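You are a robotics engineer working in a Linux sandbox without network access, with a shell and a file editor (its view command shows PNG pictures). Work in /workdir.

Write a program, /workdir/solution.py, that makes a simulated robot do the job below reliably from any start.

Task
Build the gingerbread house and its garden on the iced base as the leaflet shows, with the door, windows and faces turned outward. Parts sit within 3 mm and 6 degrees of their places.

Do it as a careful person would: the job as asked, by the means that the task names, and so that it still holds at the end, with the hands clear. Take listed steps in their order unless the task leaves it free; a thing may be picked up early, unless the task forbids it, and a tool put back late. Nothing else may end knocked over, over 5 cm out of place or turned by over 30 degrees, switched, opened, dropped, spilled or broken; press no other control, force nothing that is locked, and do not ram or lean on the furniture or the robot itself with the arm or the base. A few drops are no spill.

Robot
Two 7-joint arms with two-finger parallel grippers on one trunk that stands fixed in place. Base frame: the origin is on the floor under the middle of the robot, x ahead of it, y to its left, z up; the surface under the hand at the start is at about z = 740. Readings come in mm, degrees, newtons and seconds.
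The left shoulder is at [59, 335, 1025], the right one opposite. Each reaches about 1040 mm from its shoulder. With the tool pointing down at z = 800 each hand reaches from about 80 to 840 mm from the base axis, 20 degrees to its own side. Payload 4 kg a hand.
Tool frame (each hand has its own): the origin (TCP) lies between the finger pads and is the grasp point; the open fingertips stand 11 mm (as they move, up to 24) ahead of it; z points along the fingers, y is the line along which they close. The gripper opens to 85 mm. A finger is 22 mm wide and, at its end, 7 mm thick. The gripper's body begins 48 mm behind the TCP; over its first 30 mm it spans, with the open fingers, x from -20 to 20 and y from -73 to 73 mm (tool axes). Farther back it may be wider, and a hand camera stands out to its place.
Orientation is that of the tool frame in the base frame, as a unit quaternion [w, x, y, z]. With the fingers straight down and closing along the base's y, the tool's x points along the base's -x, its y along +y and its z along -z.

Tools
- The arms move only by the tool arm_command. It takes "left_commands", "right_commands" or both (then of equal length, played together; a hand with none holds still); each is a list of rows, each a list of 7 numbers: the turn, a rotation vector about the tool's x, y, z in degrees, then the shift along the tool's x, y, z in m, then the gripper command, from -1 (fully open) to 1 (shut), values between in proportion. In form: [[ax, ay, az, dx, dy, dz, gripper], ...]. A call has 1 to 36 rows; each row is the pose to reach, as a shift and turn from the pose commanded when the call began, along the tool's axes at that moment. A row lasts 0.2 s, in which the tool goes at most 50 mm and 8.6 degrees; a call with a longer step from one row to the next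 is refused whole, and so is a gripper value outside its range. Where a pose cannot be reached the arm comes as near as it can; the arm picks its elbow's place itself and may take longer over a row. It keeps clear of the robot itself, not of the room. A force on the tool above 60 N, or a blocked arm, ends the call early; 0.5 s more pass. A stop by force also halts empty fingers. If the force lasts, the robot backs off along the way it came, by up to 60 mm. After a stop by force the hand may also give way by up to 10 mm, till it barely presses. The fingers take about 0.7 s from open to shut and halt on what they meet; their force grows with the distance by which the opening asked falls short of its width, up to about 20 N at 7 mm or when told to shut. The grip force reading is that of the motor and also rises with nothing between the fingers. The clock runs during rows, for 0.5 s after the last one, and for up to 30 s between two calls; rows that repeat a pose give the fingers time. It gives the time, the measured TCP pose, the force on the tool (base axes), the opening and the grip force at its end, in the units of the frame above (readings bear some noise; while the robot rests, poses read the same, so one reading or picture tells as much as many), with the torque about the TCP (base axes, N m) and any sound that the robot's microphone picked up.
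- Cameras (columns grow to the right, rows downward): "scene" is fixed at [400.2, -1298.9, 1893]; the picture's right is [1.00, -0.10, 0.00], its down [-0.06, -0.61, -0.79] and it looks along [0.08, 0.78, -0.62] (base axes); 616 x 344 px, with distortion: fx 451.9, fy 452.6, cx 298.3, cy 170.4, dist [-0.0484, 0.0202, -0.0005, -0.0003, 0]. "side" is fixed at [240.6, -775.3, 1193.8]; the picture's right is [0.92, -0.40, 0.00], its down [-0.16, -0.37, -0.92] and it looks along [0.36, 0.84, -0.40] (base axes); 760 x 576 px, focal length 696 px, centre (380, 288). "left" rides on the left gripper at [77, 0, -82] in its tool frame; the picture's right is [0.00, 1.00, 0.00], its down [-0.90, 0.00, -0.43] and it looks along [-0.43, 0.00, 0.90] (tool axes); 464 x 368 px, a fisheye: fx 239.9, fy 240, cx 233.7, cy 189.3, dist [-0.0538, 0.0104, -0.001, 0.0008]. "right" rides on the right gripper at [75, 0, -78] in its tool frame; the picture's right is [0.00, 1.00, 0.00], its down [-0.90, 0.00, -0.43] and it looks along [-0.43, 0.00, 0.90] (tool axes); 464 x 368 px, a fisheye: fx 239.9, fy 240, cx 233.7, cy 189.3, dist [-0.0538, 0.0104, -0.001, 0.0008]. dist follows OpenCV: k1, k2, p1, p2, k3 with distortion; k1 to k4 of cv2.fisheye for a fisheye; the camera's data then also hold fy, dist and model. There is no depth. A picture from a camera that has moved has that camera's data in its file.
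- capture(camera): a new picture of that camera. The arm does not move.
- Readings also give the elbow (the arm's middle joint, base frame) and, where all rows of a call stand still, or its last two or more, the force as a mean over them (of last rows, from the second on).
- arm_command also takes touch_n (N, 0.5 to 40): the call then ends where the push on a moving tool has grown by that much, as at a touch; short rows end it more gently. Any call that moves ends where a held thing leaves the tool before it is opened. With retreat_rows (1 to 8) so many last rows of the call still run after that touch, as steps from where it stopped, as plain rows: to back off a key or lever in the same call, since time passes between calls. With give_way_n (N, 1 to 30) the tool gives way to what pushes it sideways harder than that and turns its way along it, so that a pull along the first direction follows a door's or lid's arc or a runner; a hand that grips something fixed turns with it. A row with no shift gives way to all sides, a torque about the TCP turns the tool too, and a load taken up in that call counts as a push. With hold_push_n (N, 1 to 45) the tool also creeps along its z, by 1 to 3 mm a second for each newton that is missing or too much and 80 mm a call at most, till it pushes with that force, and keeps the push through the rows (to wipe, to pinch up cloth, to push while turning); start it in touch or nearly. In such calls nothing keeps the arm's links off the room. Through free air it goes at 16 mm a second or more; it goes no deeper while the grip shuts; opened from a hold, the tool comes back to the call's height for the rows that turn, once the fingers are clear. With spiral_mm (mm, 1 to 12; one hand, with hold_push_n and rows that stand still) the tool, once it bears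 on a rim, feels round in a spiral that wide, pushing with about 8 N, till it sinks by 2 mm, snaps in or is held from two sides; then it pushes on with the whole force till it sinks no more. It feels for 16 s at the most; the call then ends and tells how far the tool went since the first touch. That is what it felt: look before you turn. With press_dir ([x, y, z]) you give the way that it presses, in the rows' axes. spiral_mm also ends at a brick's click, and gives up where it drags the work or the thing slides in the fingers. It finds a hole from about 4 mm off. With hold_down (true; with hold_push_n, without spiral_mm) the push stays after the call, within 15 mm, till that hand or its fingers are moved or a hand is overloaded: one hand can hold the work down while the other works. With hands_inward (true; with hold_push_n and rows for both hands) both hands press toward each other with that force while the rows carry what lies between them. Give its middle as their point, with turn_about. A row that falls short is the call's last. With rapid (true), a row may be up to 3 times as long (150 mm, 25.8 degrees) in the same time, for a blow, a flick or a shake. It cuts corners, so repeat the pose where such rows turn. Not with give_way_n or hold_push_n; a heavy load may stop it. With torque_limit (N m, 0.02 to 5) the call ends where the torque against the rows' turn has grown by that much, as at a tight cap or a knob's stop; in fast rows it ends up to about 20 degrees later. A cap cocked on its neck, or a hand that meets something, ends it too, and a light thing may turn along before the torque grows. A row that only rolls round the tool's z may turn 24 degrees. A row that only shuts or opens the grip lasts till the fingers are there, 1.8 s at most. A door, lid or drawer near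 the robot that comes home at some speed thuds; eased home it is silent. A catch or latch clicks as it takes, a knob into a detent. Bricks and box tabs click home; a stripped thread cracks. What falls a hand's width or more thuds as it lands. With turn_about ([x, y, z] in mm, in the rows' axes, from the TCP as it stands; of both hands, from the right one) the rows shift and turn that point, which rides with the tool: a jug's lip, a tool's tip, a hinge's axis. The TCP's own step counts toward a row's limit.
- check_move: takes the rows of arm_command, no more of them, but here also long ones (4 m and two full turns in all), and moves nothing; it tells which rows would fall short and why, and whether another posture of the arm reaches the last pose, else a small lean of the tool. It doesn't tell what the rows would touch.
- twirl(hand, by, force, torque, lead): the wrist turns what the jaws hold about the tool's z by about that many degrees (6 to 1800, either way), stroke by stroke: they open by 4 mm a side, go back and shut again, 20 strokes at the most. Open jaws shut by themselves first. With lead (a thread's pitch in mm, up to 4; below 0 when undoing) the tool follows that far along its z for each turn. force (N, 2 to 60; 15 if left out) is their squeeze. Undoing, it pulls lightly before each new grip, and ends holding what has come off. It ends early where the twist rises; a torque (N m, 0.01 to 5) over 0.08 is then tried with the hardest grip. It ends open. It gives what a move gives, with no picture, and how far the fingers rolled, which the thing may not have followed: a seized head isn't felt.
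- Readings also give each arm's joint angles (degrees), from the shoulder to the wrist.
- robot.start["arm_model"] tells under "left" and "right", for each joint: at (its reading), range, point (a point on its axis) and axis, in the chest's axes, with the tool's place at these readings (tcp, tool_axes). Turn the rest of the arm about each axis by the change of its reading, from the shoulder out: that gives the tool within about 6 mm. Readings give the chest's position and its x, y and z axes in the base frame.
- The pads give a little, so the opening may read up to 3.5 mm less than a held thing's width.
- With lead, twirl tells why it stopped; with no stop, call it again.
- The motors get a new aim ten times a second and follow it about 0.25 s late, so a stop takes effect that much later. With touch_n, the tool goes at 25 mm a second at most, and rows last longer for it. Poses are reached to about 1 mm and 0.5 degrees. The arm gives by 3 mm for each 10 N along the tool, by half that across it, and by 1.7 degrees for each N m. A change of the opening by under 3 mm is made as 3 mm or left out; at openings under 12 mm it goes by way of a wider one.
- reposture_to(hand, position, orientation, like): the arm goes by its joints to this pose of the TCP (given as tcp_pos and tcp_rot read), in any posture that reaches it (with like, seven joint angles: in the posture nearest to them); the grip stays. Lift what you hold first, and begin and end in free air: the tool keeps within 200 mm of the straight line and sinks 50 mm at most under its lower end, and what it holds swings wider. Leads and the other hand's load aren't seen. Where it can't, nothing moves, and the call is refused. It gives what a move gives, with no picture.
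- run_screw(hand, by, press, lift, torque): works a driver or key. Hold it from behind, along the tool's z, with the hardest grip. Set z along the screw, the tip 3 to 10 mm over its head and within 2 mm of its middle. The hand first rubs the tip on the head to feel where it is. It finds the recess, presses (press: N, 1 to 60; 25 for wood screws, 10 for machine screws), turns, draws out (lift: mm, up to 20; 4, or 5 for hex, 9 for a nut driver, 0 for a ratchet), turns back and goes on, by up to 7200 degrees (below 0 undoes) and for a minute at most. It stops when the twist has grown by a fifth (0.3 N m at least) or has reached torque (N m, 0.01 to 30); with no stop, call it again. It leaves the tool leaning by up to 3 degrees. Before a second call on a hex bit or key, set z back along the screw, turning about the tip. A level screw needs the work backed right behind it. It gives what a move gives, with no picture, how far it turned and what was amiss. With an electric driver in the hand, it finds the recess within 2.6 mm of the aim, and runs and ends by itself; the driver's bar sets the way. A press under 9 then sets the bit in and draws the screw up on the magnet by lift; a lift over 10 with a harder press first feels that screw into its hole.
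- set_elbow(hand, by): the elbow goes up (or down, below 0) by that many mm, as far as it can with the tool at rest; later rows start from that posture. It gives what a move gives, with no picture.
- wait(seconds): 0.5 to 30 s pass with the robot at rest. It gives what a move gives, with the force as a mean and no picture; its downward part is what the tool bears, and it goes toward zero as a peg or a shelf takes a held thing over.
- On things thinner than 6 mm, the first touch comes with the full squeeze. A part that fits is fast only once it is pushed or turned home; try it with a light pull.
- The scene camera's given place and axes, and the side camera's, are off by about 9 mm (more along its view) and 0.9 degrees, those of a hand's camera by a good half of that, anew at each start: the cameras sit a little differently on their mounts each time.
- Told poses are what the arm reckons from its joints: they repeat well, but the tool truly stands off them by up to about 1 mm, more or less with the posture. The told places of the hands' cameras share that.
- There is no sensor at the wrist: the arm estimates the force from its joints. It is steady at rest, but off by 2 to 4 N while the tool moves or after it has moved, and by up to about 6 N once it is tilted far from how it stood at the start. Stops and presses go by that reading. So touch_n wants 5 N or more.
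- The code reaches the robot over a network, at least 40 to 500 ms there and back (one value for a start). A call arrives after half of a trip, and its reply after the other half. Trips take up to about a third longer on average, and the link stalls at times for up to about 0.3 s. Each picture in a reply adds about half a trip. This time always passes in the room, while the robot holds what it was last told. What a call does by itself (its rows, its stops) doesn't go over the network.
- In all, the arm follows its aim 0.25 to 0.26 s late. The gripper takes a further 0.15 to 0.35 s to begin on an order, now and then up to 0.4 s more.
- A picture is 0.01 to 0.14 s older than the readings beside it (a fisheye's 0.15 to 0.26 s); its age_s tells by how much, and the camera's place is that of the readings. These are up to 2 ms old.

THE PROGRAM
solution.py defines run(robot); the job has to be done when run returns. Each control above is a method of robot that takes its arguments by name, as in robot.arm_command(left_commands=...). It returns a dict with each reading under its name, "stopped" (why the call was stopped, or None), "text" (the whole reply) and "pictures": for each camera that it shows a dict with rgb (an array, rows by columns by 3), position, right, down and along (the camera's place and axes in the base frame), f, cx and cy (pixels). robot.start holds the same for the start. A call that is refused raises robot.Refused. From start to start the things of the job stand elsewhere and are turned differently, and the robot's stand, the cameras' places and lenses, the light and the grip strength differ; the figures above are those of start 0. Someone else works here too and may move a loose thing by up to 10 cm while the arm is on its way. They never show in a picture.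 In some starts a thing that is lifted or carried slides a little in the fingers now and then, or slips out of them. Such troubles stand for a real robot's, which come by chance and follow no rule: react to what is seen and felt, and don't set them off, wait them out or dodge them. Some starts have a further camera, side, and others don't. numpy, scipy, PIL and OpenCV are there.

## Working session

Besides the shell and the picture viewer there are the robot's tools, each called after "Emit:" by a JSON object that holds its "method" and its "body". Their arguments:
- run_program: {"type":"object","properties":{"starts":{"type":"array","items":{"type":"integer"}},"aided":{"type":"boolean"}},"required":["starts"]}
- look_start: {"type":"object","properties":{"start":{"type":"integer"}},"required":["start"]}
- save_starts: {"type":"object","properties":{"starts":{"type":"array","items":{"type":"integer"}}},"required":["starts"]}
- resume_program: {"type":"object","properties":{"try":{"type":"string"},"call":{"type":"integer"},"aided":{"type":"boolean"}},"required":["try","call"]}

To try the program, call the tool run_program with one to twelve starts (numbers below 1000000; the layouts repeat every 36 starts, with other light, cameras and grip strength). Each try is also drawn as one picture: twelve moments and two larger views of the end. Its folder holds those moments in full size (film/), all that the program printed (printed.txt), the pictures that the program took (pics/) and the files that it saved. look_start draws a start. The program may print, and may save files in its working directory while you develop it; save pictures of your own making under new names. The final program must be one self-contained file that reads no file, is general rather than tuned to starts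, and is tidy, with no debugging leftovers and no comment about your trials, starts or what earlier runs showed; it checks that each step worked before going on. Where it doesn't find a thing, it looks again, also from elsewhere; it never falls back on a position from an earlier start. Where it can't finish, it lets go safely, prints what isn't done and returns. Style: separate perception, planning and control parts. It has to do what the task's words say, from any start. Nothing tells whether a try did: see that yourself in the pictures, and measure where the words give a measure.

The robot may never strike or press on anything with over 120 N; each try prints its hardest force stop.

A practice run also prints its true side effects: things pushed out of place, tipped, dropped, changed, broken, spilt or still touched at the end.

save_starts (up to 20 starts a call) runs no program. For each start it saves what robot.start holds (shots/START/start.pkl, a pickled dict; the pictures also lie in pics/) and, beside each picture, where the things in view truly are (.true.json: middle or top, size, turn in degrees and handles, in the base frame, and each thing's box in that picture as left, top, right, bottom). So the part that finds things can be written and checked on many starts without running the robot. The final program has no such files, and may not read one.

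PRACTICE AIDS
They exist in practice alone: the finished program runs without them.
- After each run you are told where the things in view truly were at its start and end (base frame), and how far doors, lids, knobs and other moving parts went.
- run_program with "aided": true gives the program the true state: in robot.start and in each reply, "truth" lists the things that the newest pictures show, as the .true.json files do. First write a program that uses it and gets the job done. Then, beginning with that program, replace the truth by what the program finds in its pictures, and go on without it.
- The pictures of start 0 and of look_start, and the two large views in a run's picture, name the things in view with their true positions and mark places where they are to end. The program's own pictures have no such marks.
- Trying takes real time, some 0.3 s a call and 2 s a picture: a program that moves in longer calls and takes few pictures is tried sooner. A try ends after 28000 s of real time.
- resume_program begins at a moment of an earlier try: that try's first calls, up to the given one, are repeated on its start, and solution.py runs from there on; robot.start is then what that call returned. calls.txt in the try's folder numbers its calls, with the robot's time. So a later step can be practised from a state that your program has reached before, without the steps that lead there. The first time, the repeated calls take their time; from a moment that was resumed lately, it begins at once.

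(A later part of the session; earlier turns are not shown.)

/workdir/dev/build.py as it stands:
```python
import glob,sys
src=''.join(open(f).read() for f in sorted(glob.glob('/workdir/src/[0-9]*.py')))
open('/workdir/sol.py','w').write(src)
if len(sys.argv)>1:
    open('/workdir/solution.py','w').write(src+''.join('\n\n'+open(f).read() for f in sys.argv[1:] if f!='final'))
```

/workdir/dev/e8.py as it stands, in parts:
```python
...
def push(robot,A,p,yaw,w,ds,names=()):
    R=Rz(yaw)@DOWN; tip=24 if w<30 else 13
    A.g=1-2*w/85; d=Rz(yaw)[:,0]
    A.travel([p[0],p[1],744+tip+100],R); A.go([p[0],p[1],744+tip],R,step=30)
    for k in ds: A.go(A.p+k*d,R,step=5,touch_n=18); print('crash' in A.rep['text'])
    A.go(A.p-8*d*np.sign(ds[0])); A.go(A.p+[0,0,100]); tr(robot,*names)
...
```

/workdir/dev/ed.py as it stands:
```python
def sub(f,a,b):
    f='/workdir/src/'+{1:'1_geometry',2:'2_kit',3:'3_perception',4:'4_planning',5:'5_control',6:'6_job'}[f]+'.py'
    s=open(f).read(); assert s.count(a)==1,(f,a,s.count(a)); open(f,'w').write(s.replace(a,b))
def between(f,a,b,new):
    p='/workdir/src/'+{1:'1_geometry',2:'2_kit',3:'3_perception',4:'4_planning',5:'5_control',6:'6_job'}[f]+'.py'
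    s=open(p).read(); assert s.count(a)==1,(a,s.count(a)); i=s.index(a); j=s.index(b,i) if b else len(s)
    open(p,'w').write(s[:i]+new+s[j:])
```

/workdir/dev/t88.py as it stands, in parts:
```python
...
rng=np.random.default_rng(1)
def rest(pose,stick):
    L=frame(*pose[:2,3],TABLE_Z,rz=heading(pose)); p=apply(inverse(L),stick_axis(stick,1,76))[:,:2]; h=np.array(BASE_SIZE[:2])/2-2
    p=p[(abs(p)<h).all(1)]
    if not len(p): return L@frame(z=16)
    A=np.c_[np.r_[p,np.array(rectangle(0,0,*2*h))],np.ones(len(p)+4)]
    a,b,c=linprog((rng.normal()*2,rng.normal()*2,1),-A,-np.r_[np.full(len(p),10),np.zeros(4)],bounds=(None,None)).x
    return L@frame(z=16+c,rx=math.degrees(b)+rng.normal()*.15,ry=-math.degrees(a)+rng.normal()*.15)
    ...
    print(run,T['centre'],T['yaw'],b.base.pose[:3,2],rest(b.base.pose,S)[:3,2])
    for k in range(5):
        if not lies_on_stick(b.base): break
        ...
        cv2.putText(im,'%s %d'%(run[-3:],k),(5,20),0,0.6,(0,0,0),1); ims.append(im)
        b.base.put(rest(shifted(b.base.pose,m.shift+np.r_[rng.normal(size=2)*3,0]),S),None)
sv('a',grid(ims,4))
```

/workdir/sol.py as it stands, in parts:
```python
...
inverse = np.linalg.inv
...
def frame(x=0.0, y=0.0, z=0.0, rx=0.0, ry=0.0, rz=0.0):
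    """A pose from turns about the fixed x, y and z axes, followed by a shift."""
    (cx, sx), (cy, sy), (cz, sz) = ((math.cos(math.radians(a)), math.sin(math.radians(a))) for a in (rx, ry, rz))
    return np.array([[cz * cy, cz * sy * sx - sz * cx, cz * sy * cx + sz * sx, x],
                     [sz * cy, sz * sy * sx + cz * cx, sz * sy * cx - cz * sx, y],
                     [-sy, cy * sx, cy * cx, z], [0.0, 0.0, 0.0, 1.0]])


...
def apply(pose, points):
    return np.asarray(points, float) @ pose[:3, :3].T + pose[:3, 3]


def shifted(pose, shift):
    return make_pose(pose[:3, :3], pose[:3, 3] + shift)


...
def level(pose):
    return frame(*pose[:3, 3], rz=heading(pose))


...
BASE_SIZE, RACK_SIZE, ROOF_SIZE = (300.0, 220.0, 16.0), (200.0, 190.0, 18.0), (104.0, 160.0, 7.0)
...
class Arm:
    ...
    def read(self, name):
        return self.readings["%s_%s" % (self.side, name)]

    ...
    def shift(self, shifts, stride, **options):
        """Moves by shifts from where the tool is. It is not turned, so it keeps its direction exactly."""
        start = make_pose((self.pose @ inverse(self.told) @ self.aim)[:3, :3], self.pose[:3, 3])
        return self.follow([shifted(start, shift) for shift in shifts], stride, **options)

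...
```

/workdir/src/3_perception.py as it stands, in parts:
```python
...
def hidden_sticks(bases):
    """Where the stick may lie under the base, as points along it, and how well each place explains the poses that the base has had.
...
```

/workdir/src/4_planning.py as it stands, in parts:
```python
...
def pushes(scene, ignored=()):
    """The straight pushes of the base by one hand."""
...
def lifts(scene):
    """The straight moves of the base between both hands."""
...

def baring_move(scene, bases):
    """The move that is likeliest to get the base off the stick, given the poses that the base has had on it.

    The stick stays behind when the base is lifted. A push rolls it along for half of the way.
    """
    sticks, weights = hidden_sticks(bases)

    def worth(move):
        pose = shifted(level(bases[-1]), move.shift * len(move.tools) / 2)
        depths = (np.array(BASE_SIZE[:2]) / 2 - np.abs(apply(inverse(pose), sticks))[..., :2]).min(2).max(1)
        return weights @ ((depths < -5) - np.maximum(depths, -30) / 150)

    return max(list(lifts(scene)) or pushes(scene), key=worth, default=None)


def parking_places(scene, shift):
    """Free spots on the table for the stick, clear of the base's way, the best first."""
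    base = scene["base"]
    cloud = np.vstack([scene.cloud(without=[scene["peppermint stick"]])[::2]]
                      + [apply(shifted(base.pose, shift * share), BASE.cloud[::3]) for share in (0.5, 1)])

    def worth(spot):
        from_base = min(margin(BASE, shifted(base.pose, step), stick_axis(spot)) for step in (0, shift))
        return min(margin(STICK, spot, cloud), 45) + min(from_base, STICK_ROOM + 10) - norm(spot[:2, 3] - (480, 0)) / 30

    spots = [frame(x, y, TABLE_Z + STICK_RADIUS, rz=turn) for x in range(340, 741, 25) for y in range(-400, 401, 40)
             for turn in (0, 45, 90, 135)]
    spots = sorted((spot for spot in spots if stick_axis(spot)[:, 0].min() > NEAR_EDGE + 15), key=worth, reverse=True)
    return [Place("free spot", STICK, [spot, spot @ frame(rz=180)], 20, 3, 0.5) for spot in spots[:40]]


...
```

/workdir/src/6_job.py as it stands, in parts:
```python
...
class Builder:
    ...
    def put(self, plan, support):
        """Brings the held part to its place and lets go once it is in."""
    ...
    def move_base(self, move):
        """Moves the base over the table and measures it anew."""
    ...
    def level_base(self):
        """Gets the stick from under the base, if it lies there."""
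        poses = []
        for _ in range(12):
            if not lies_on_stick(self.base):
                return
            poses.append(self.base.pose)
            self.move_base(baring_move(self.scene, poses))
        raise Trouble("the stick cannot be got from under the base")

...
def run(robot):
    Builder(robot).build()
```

View /workdir/v/a.png

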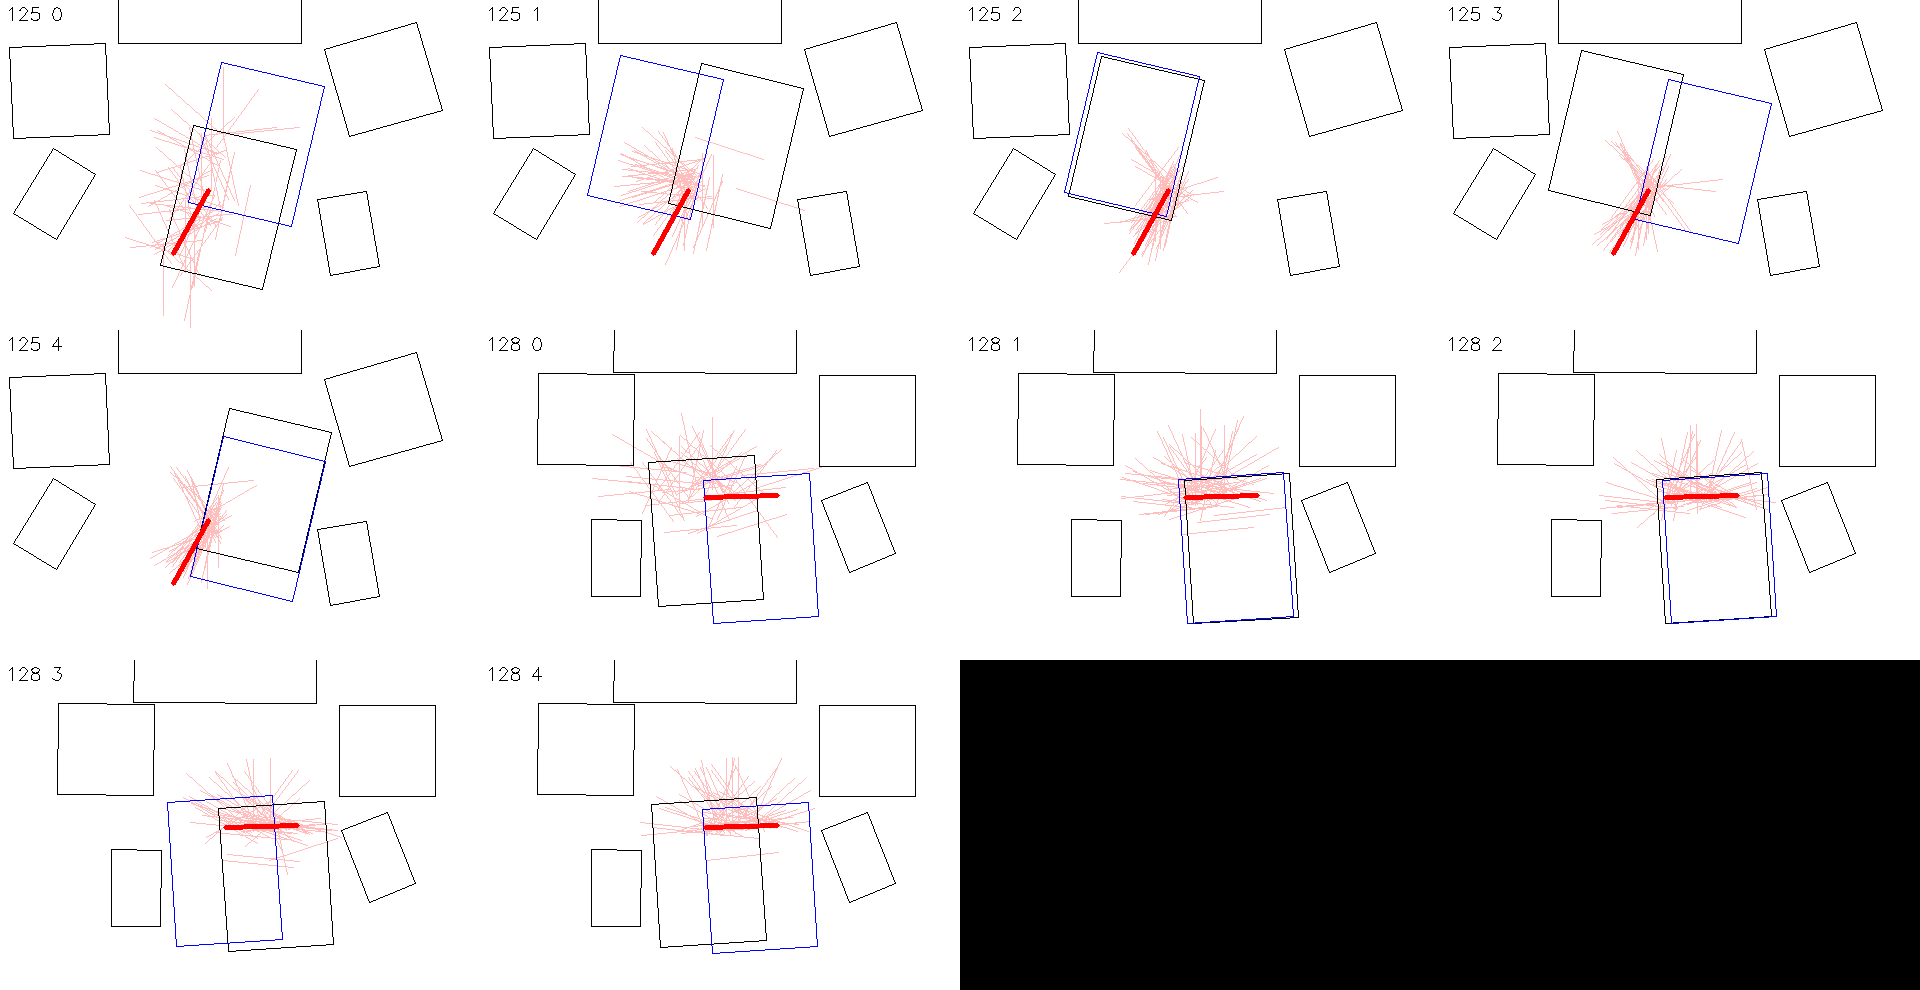

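```bash
cd /workdir && cat dev/ed.py && cat > dev/ed33.py <<'EOF'
from dev.ed import *
between(4, "def baring_move", "def parking_places", '''def baring_move(scene, bases):
    """The move that is likeliest to get the base off the stick, given the poses that the base has had on it.

    The stick stays behind when the base is lifted. Where no lift is promising, the base is pushed
    uphill, which rolls the stick along for half of the way and so makes room for one.
    """
    sticks, weights = hidden_sticks(bases)

    def worth(shift):
        points = apply(inverse(shifted(level(bases[-1]), shift)), sticks)
        depths = (np.array(BASE_SIZE[:2]) / 2 - np.abs(points[..., :2])).min(2).max(1)
        return weights @ ((depths < -5) - np.maximum(depths, -30) / 150)

    lift = max(lifts(scene), key=lambda move: worth(move.shift), default=None)
    if lift and worth(lift.shift) > worth(np.zeros(3)) + 0.3:
        return lift
    return min(pushes(scene), key=lambda push: push.shift @ bases[-1][:3, 2], default=lift)


''')
sub(6, '''            poses.append(self.base.pose)
            self.move_base(baring_move(self.scene, poses))
''', '''            move = baring_move(self.scene, poses := poses + [self.base.pose])
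            self.move_base(move)
            poses = poses if len(move.tools) == 2 else []
''')
EOF
python -m dev.ed33 && python dev/build.py && python - <<'EOF'
import re
s=open('/workdir/dev/t88.py').read()
s=s.replace("for k in range(5):","if run.endswith('128'): S=frame(545,20,745,rz=92)\n    for k in range(7):")
s=s.replace("        b.base.put(rest(","""        if len(m.tools)==1:
            poses=[]; ax=S[:3,0]; par=ax*(m.shift@ax)
            S=shifted(S,(m.shift-par)/2+par*rng.uniform(0,0.8))@frame(rz=rng.normal()*10)
        b.base.put(rest(""")
open('/workdir/dev/t88.py','w').write(s)
EOF
time python -m dev.t88 056_start108 056_start112 059_start120 059_start125 059_start128
```

```text
def sub(f,a,b):
    f='/workdir/src/'+{1:'1_geometry',2:'2_kit',3:'3_perception',4:'4_planning',5:'5_control',6:'6_job'}[f]+'.py'
    s=open(f).read(); assert s.count(a)==1,(f,a,s.count(a)); open(f,'w').write(s.replace(a,b))
def between(f,a,b,new):
    p='/workdir/src/'+{1:'1_geometry',2:'2_kit',3:'3_perception',4:'4_planning',5:'5_control',6:'6_job'}[f]+'.py'
    s=open(p).read(); assert s.count(a)==1,(a,s.count(a)); i=s.index(a); j=s.index(b,i) if b else len(s)
    open(p,'w').write(s[:i]+new+s[j:])
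runs/056_start108 [558.0, 126.0, 745.0] 74.0 [ 0.   -0.07  1.  ] [-0.01 -0.04  1.  ]
   3820 ['left', 'right'] [106. -22.   0.] 6s
   2673 ['right'] [ 4. 96.  0.] 15s
   3422 ['left', 'right'] [-10. -95.   0.] 4s
runs/056_start112 [481.0, 162.0, 745.0] 153.0 [ 0.   -0.05  1.  ] [ 0.   -0.06  1.  ]
   4039 ['left', 'right'] [-56. -62.   0.] 10s
runs/059_start120 [574.0, 48.0, 745.0] 102.0 [-0.01  0.04  1.  ] [-0.01  0.05  1.  ]
   2609 ['left', 'right'] [-143.   63.    0.] 8s
   2012 ['right'] [190. -30.   0.] 9s
   3471 ['left'] [ 19. -57.   0.] 8s
   3222 ['left', 'right'] [-175.   78.    0.] 6s
runs/059_start125 [425.0, 102.0, 745.0] 61.0 [-0.02 -0.06  1.  ] [-0.01 -0.07  1.  ]
   4427 ['left', 'right'] [132. -59.   0.] 9s
   3138 ['right'] [-137.  116.    0.] 16s
   3730 ['left', 'right'] [ 155. -113.    0.] 7s
runs/059_start128 [541.0, -44.0, 745.0] -178.0 [-0.04 -0.    1.  ] [-0.04 -0.    1.  ]
   5023 ['left', 'right'] [ -37. -114.    0.] 7s
   3323 ['left'] [187.  42.   0.] 9s
   2434 ['left', 'right'] [-180.    0.    0.] 5s
real	2m0.123s
user	1m57.227s
sys	0m0.516s
```

View /workdir/v/a.png

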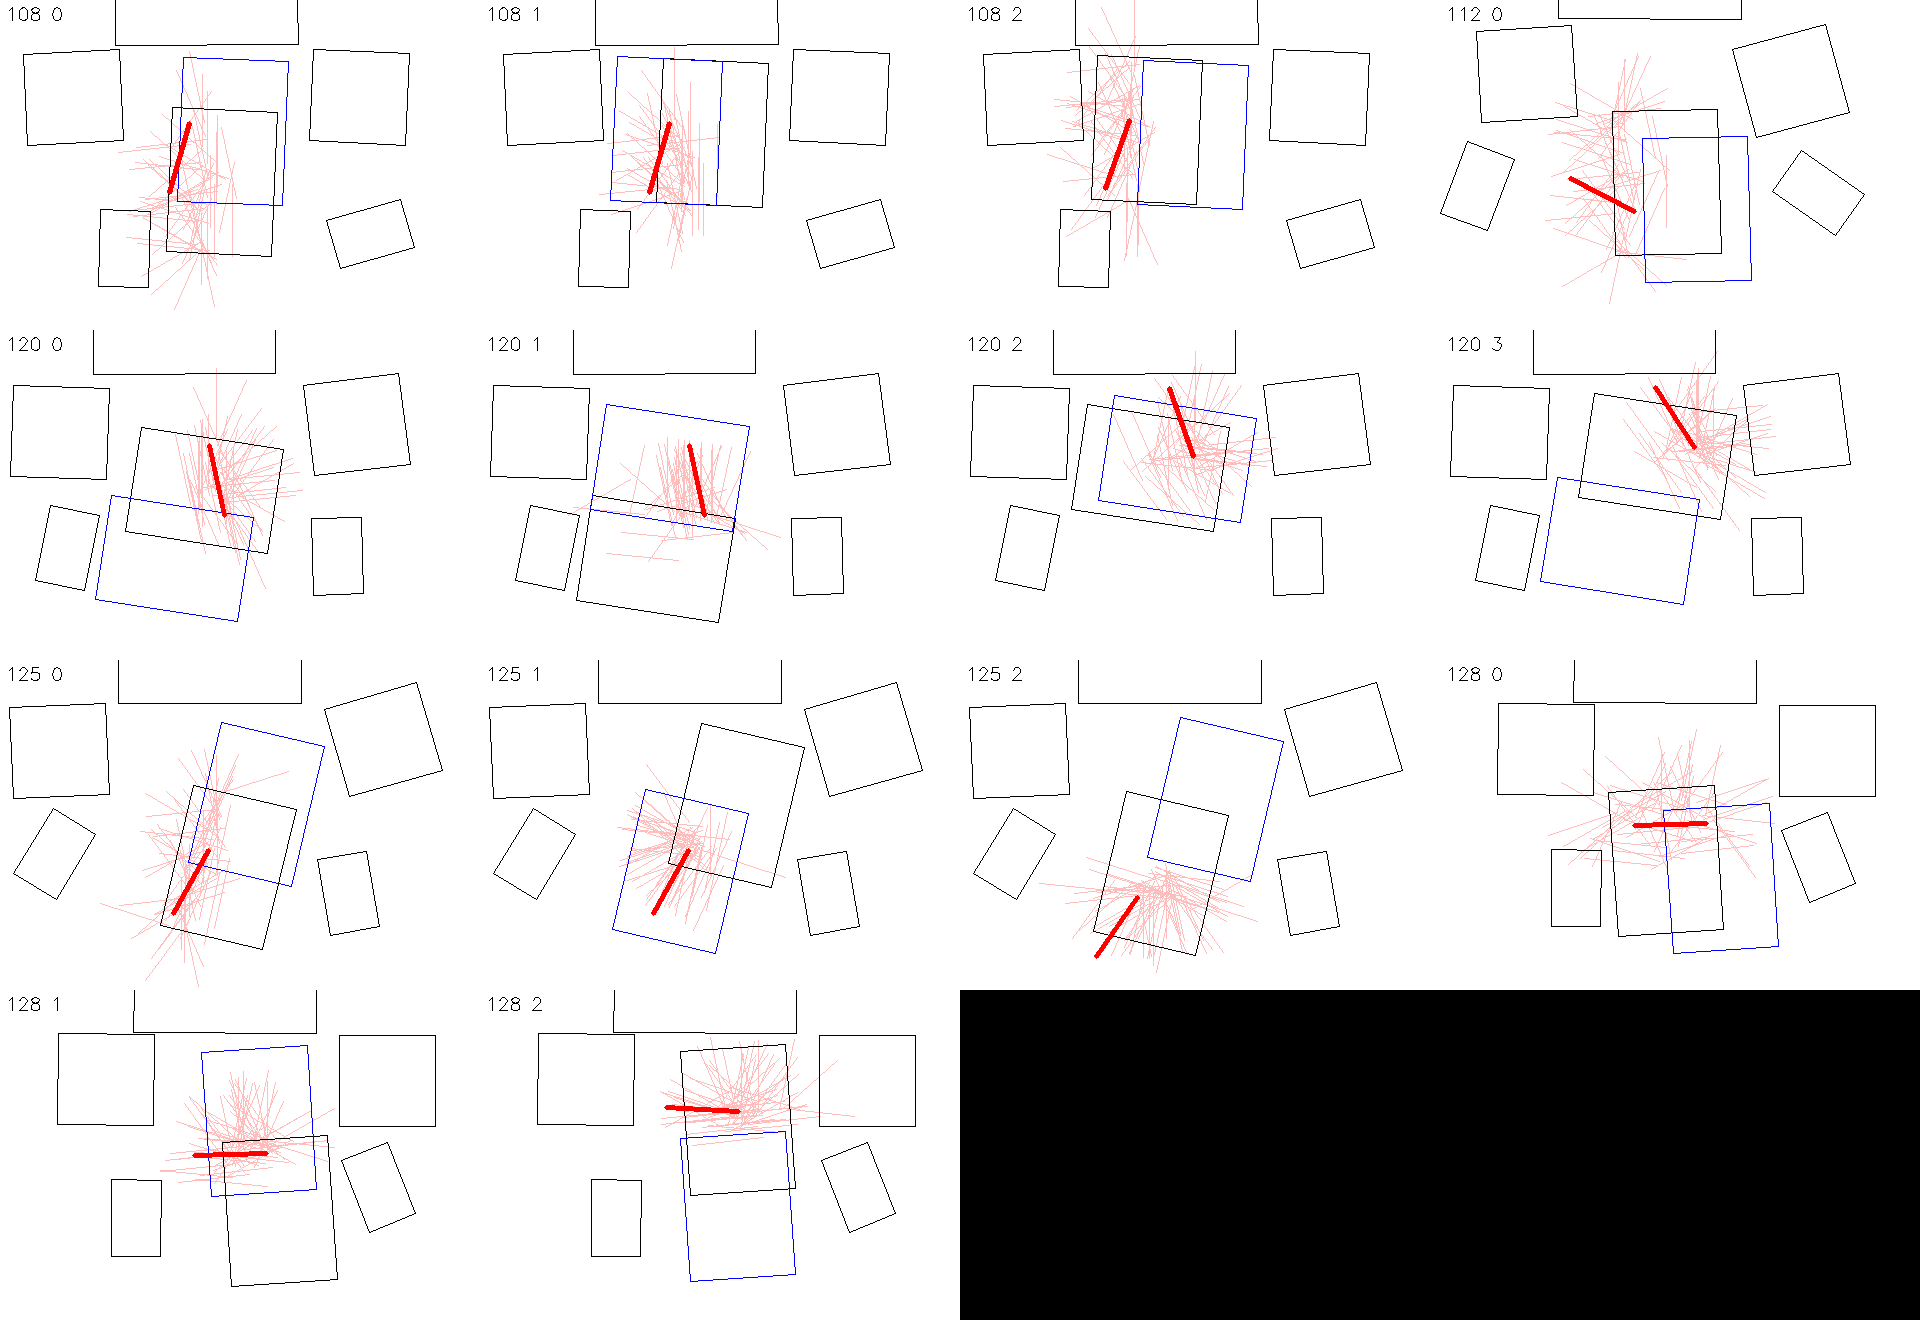

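```bash
cd /workdir && sed -n '/^def heading/,/^def /p;/^def margin/,/^def /p;/^def spun/,/^def /p;/^def along_line/,/^def /p;/^def gap/,/^def /p' src/1_geometry.py src/2_kit.py; sed -n '1,40p' src/2_kit.py; sed -n '/^def cane/,/^def /p;/^CANE/p;/^STICK/p;/^HOOK/p' src/2_kit.py; cat dev/hook.py; cat dev/m_all.py dev/m_prep.py; cat dev/sm.sh
```

```text
def spun(pose, angle):
    return turned(pose, UP * angle, pose[:3, 3])


def gap(a, b):
def gap(a, b):
    """The distance and the angle between two poses."""
    step = to_step(inverse(a) @ b)
    return norm(step[:3]), norm(step[3:])


def even_steps(poses, shift, turn):
def heading(pose):
    return math.degrees(math.atan2(pose[1, 0], pose[0, 0]))


def slant(pose):
def along_line(point, line):
    """The pose at a point whose x runs along a line and whose y is level."""
    y = unit(np.cross(UP, line))
    return make_pose(np.c_[unit(line), y, np.cross(unit(line), y)], point)


def smooth(share):
def margin(model, pose, cloud):
    """The level distance of points from the outline of a thing; below 0 where they lie inside it."""
    beyond = np.abs(apply(inverse(level(pose)), cloud) - model.middle)[:, :2] - np.ptp(model.bounds, axis=0)[:2] / 2
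    return (norm(np.maximum(beyond, 0), axis=1) + np.minimum(beyond.max(1), 0)).min()


class Model:
    """The shape and the look of one kind of thing."""

    def __init__(self, solids, features):
        self.solids, self.features = solids, features
        self.cloud = np.vstack([solid.cloud() for solid in solids])
        self.bounds = np.array([self.cloud.min(0), self.cloud.max(0)])
        self.middle = self.bounds.mean(0)


class Thing:
    """A thing in the room. It moves with its parent: a rack, the base or a hand."""

    def __init__(self, name, model, local, parent=None):
        self.name, self.model, self.local, self.parent = name, model, local, parent

    @property
    def pose(self):
        return self.local if self.parent is None else self.parent.pose @ self.local

    def put(self, pose, parent):
        self.parent = parent
        self.local = pose if parent is None else inverse(parent.pose) @ pose

    def correct(self, change):
        self.put(change @ self.pose, self.parent)


# =====================================================================================
# The kit and the gripper
# =====================================================================================

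TABLE_Z = 740.0
BASE_SIZE, RACK_SIZE, ROOF_SIZE = (300.0, 220.0, 16.0), (200.0, 190.0, 18.0), (104.0, 160.0, 7.0)
LEAFLET_FOOT = (380.0, 50.0, 0.0)
STICK_LENGTH, STICK_RADIUS = 150.0, 5.0
TAB_DEPTH = 12.0
APEX, PITCH = 121.6, 40.0
HOOK = (10.0, 0.0, 50.0)    # the centre of a cane's bend
STANDING = frame(rx=90)     # a standing cookie: x across, z up, its iced face toward -y


def tab(half):
# =====================================================================================
# The kit and the gripper
# =====================================================================================

TABLE_Z = 740.0
BASE_SIZE, RACK_SIZE, ROOF_SIZE = (300.0, 220.0, 16.0), (200.0, 190.0, 18.0), (104.0, 160.0, 7.0)
LEAFLET_FOOT = (380.0, 50.0, 0.0)
STICK_LENGTH, STICK_RADIUS = 150.0, 5.0
TAB_DEPTH = 12.0
APEX, PITCH = 121.6, 40.0
HOOK = (10.0, 0.0, 50.0)    # the centre of a cane's bend
STANDING = frame(rx=90)     # a standing cookie: x across, z up, its iced face toward -y


def tab(half):
    return [(half - 1.5, -TAB_DEPTH), (half, 1.5 - TAB_DEPTH), (half, 0)]


def on_slope(down, out):
    c, s = direction(PITCH)[:2]
    return down * c + out * s, APEX - down * s + out * c


def cookie(half_outline, icing=Features(), colour=BROWN):
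    plate = Prism(mirrored(half_outline), -3.5, 3.5, colour, STANDING)
    return Model([plate], plate.features(3.0, ANY & ~colour & ~RED) + icing.moved(STANDING))


def piping(lines, height):
    return sum((marks(line, height, LINE, PALE, BROWN) for line in lines), Features())


def slab(size, colour):
    """A board with rounded corners and its origin in the middle of its top."""
    x, y, radius = size[0] / 2 - 5, size[1] / 2 - 5, 5
    return Prism(mirrored(arc(x, -y, radius, -90, 0, 3) + arc(x, y, radius, 0, 90, 3)), -size[2], 0, colour)


def rod(start, end, radius, colour):
    axis = unit(np.subtract(end, start))
STICK_LENGTH, STICK_RADIUS = 150.0, 5.0
HOOK = (10.0, 0.0, 50.0)    # the centre of a cane's bend
CANE_X, CANE_Y = (-58.0, -14.0), -80.0
CANE = make_cane()
STICK = make_stick()
import pickle, sys, traceback, time, os
np.set_printoptions(precision=2, suppress=True, linewidth=200)
_log = open('log.txt', 'a')
def log(*a): _log.write(' '.join(map(str, a)) + '\n'); _log.flush()
class _Robot:
    def __init__(s, r, n=0): s.r = r; s.start = r.start; s.Refused = r.Refused; s.n = n; s.truth = {}; s.npic = 0; s.t = r.start.get('time_s', 0)
    def __getattr__(s, name):
        f = getattr(s.r, name)
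        def call(**kw):
            s.n += 1
            rep = f(**kw)
            s.t = rep.get('time_s', s.t)
            if name == 'capture': s.pic = rep['pictures'][kw['camera']]; s.truth = rep.get('truth', [])
            txt = rep.get('text', '')
            snd = [l for l in txt.split('\n') if 'sound' in l.lower() or 'crash' in l or 'thud' in l]
            if rep.get('stopped') or snd: log('   !! call', s.n, name, rep.get('stopped'), snd)
            if rep.get('stopped'): log('      text:', txt[:700].replace('\n', ' | '))
            return rep
        return call
G = {}
def _state(b):
    return dict(things={t.name: (t.local.copy(), getattr(t.parent, 'name', None) or getattr(t.parent, 'side', None)) for t in b.scene},
                arms={s: (a.calibration.values.copy(), a.calibration.table_colour, a.aim, a.asked, a.load and a.load.name) for s, a in b.arms.items()},
                filled=dict(b.filled), readings={k: v for k, v in b.arms['left'].readings.items() if k not in ('pictures', 'truth')}, n=G['r'].n)
def _restore(b, st):
    for n, (l, p) in st['things'].items():
        b.scene[n].local = l; b.scene[n].parent = b.arms.get(p) or b.scene.things.get(p)
    for s, (v, c, aim, asked, load) in st['arms'].items():
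        a = b.arms[s]; a.calibration.values = v; a.calibration.table_colour = c; a.aim = aim; a.asked = asked; a.load = b.scene.things.get(load)
    b.filled = dict(st['filled'])
def _wrap(cls, name, before=None, after=None):
    f = getattr(cls, name) if isinstance(cls, type) else cls[name]
    def g(*a, **k):
        if before: before(*a, **k)
        r = f(*a, **k)
        if after: after(r, *a, **k)
        return r
    if isinstance(cls, type): setattr(cls, name, g)
    else: cls[name] = g
def _after_look(v, arm):
    r = G['r']; r.npic += 1; v.tag = 'v%03d' % r.n
    pickle.dump((r.pic, arm.side, _state(G['b']), r.truth), open(v.tag + '.pkl', 'wb'))
    log('  look', v.tag, arm.side, 't', r.t)
_wrap(Arm, 'look', after=_after_look)
def _after_fit(f, scene, views, thing, sigma, radii, about=None, start=None, members=None):
    if sys._getframe(2).f_code.co_name in ('measure', 'sight', 'confirm') or (members and sigma is STEADY):
        log('    fit', thing.name, len(views), f.step, '%d/%d' % (f.hits, f.count))
_wrap(Scene, 'fit', after=_after_fit)
def _after_follow(r, arm, poses, stride=42.0, **o):
    e = to_step(inverse(poses[-1]) @ arm.pose)
    log('  move', G['r'].n, arm.side, poses[-1][:3, 3], 'err', e, 'F', arm.read('ft_force'), 'w', arm.opening, arm.read('finger_force'), 'j', np.round(arm.read('joint angles')).astype(int), 'tw %.0f' % arm.twist, 't', G['r'].t, r or '')
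_wrap(Arm, 'follow', after=_after_follow)
_wrap(Arm, 'grip', after=lambda r, arm, w: log('  grip', G['r'].n, arm.side, w, arm.opening, arm.read('finger_force')))
_wrap(globals(), 'calibrate', after=lambda r, views, scene, level: log('  cal', level, np.array(r), scene['base'].pose[:3, 3], round(heading(scene['base'].pose), 2), round(slant(scene['base'].pose), 2), *['\n     %s' % a.calibration.values for a in G['b'].arms.values()]))
_wrap(globals(), 'locate', after=lambda r, scene, views, t: log('  locate', t.name, r, t.pose[:3, 3], round(heading(t.pose), 1), round(slant(t.pose), 1), _true(t) if t.model is ROOF else ''))
_wrap(globals(), 'find_stick', after=lambda r, scene, views: log('  stick', None if r is None else (r[:3, 3], round(heading(r), 1), round(slant(r), 1))))
def _true(part, pose=None):
    tr = G['r'].truth; pose = part.pose if pose is None else pose
    if not tr: return ''
    B = [t for t in tr if 'iced' in t['name']]
    if B: G['bo'] = (np.array(B[0]['centre']) - apply(G['b'].base.pose, BASE.middle)) * (1, 1, 0)
    c = apply(pose, part.model.middle); t = min(tr, key=lambda t: norm(np.array(t['centre']) - c))
    return 'true %s %s dyaw %.1f tilt %s' % (t['name'][-8:], pose[:3, :3].T @ (np.array(t['centre']) - c - G.get('bo', 0)), (t['yaw'] - heading(pose) + 45) % 90 - 45, t['tilt'])
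_wrap(globals(), "measure", after=lambda r, scene, view, part, *a, **k: log('    measured', r, part.name, _true(part)))
_wrap(globals(), 'measure_edge_on', before=lambda scene, view, part, *a: G.update(p0=part.pose), after=lambda r, scene, view, part, *a: log('    slid', to_step(inverse(G['p0']) @ part.pose)[:3], _true(part)))
_wrap(globals(), "measure_stem", before=lambda scene, view, part: G.update(p0=part.pose), after=lambda r, scene, view, part: log("    stem", to_step(inverse(G["p0"]) @ part.pose), _true(part)))
def _before_pick(b, p):
    pickle.dump(_state(b), open('s%03d.pkl' % G['r'].n, 'wb'))
    log('PICK', p.part.name, p.side, 'call', G['r'].n, 'cost %.1f' % p.cost, 'lean', p.lean, 'hold', to_step(p.hold.tool @ FINGERS_DOWN), 'cpu %.0f' % time.process_time())
_wrap(Builder, 'pick', before=_before_pick)
def _after_check(r, b, plan):
    part = plan.pick.part; goal = b.base.pose @ plan.goal
    log('  DONE', plan.place.name, 'est err', to_step(inverse(goal) @ part.pose), _true(part, goal))
_wrap(Builder, 'put', before=lambda b, plan, parent: (log('PUT', plan.place.name, 'call', G['r'].n)))
_wrap(Builder, 'check', after=_after_check)
def _mark(what):
    def f(b, *a):
        pickle.dump(_state(b), open('s%03d.pkl' % G['r'].n, 'wb')); log(what, 'call', G['r'].n, *[({k: to_step(t @ FINGERS_DOWN).round() for k, t in x.tools.items()}, x.shift.round()) for x in a if isinstance(x, Move)])
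    return f
_wrap(Builder, 'move_base', before=_mark('PUSH'))
_wrap(Arm, 'heave', after=lambda r, arm, shift: log('  heaved', G['r'].n, [(a.pose[:3, 3], a.read('ft_force')) for a in (arm, arm.other)]))
_print = print
def print(*a): _print(*a); log('SAY', *a)
def begin(robot, state=None):
    st = pickle.load(open(state, 'rb')) if state else None
    G['r'] = r = _Robot(robot, st['n'] if st else 0)
    if st: r.start = {**st['readings'], **robot.start}
    G['b'] = b = Builder(r)
    if st: _restore(b, st)
    return b
def run(robot):
    t0 = time.time()
    try: main(robot)
    except Exception: log(traceback.format_exc()); _print(traceback.format_exc()[-150:])
    log('END sim', G['r'].t, 'pics', G['r'].npic, 'cpu %.0f' % time.process_time())
    pickle.dump(_state(G['b']), open('end.pkl', 'wb'))
def old_slots(b):
    b.base.local = b.base.local @ frame(1.4)
    for t in b.scene:
        if t.parent is b.base: t.local = frame(-1.4) @ t.local
    b.filled = {k: (n, frame(-1.4) @ g) for k, (n, g) in b.filled.items()}
    for rack, contents in RACK_CONTENTS.items():
        for n, m, p in contents:
            if m is CANE and b.scene[n].parent is b.scene[rack]: b.scene[n].local = p
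def dropping(b, shares, model=None):
    go = Arm.go
    def g(arm, way):
        if arm.load and arm.load.model is (model or ROOF) and shares and len(way) > 8:
            s = shares.pop(0)
            if s:
                go(arm, way[:int(len(way) * s)]); log('DROP at', arm.load.pose[:3, 3], round(slant(arm.load.pose))); arm.grip(34)
        go(arm, way)
    Arm.go = g
def until(b, name):
    k = [i for i, s in enumerate(b.steps) if name in s[0].name][0]; b.steps = b.steps[:k + 1]
def main(robot):
    begin(robot).build()
def main(robot):
    b = begin(robot); b.open_steps = lambda: []; b.build()
#!/bin/bash
# summary of runs: sm.sh RUN [pattern]
for d in runs/$1*; do echo "== $d"; grep -E "${2:-DONE|SAY|END|Trouble|Setback|Error|!!}" $d/log.txt | sed -e 's/  */ /g' -e 's/\[ /[/g' -e 's/; the commanded.*//' -e 's/the force on the tool changed by as much as was asked/touch/' | cut -c1-${W:-140}; done
```

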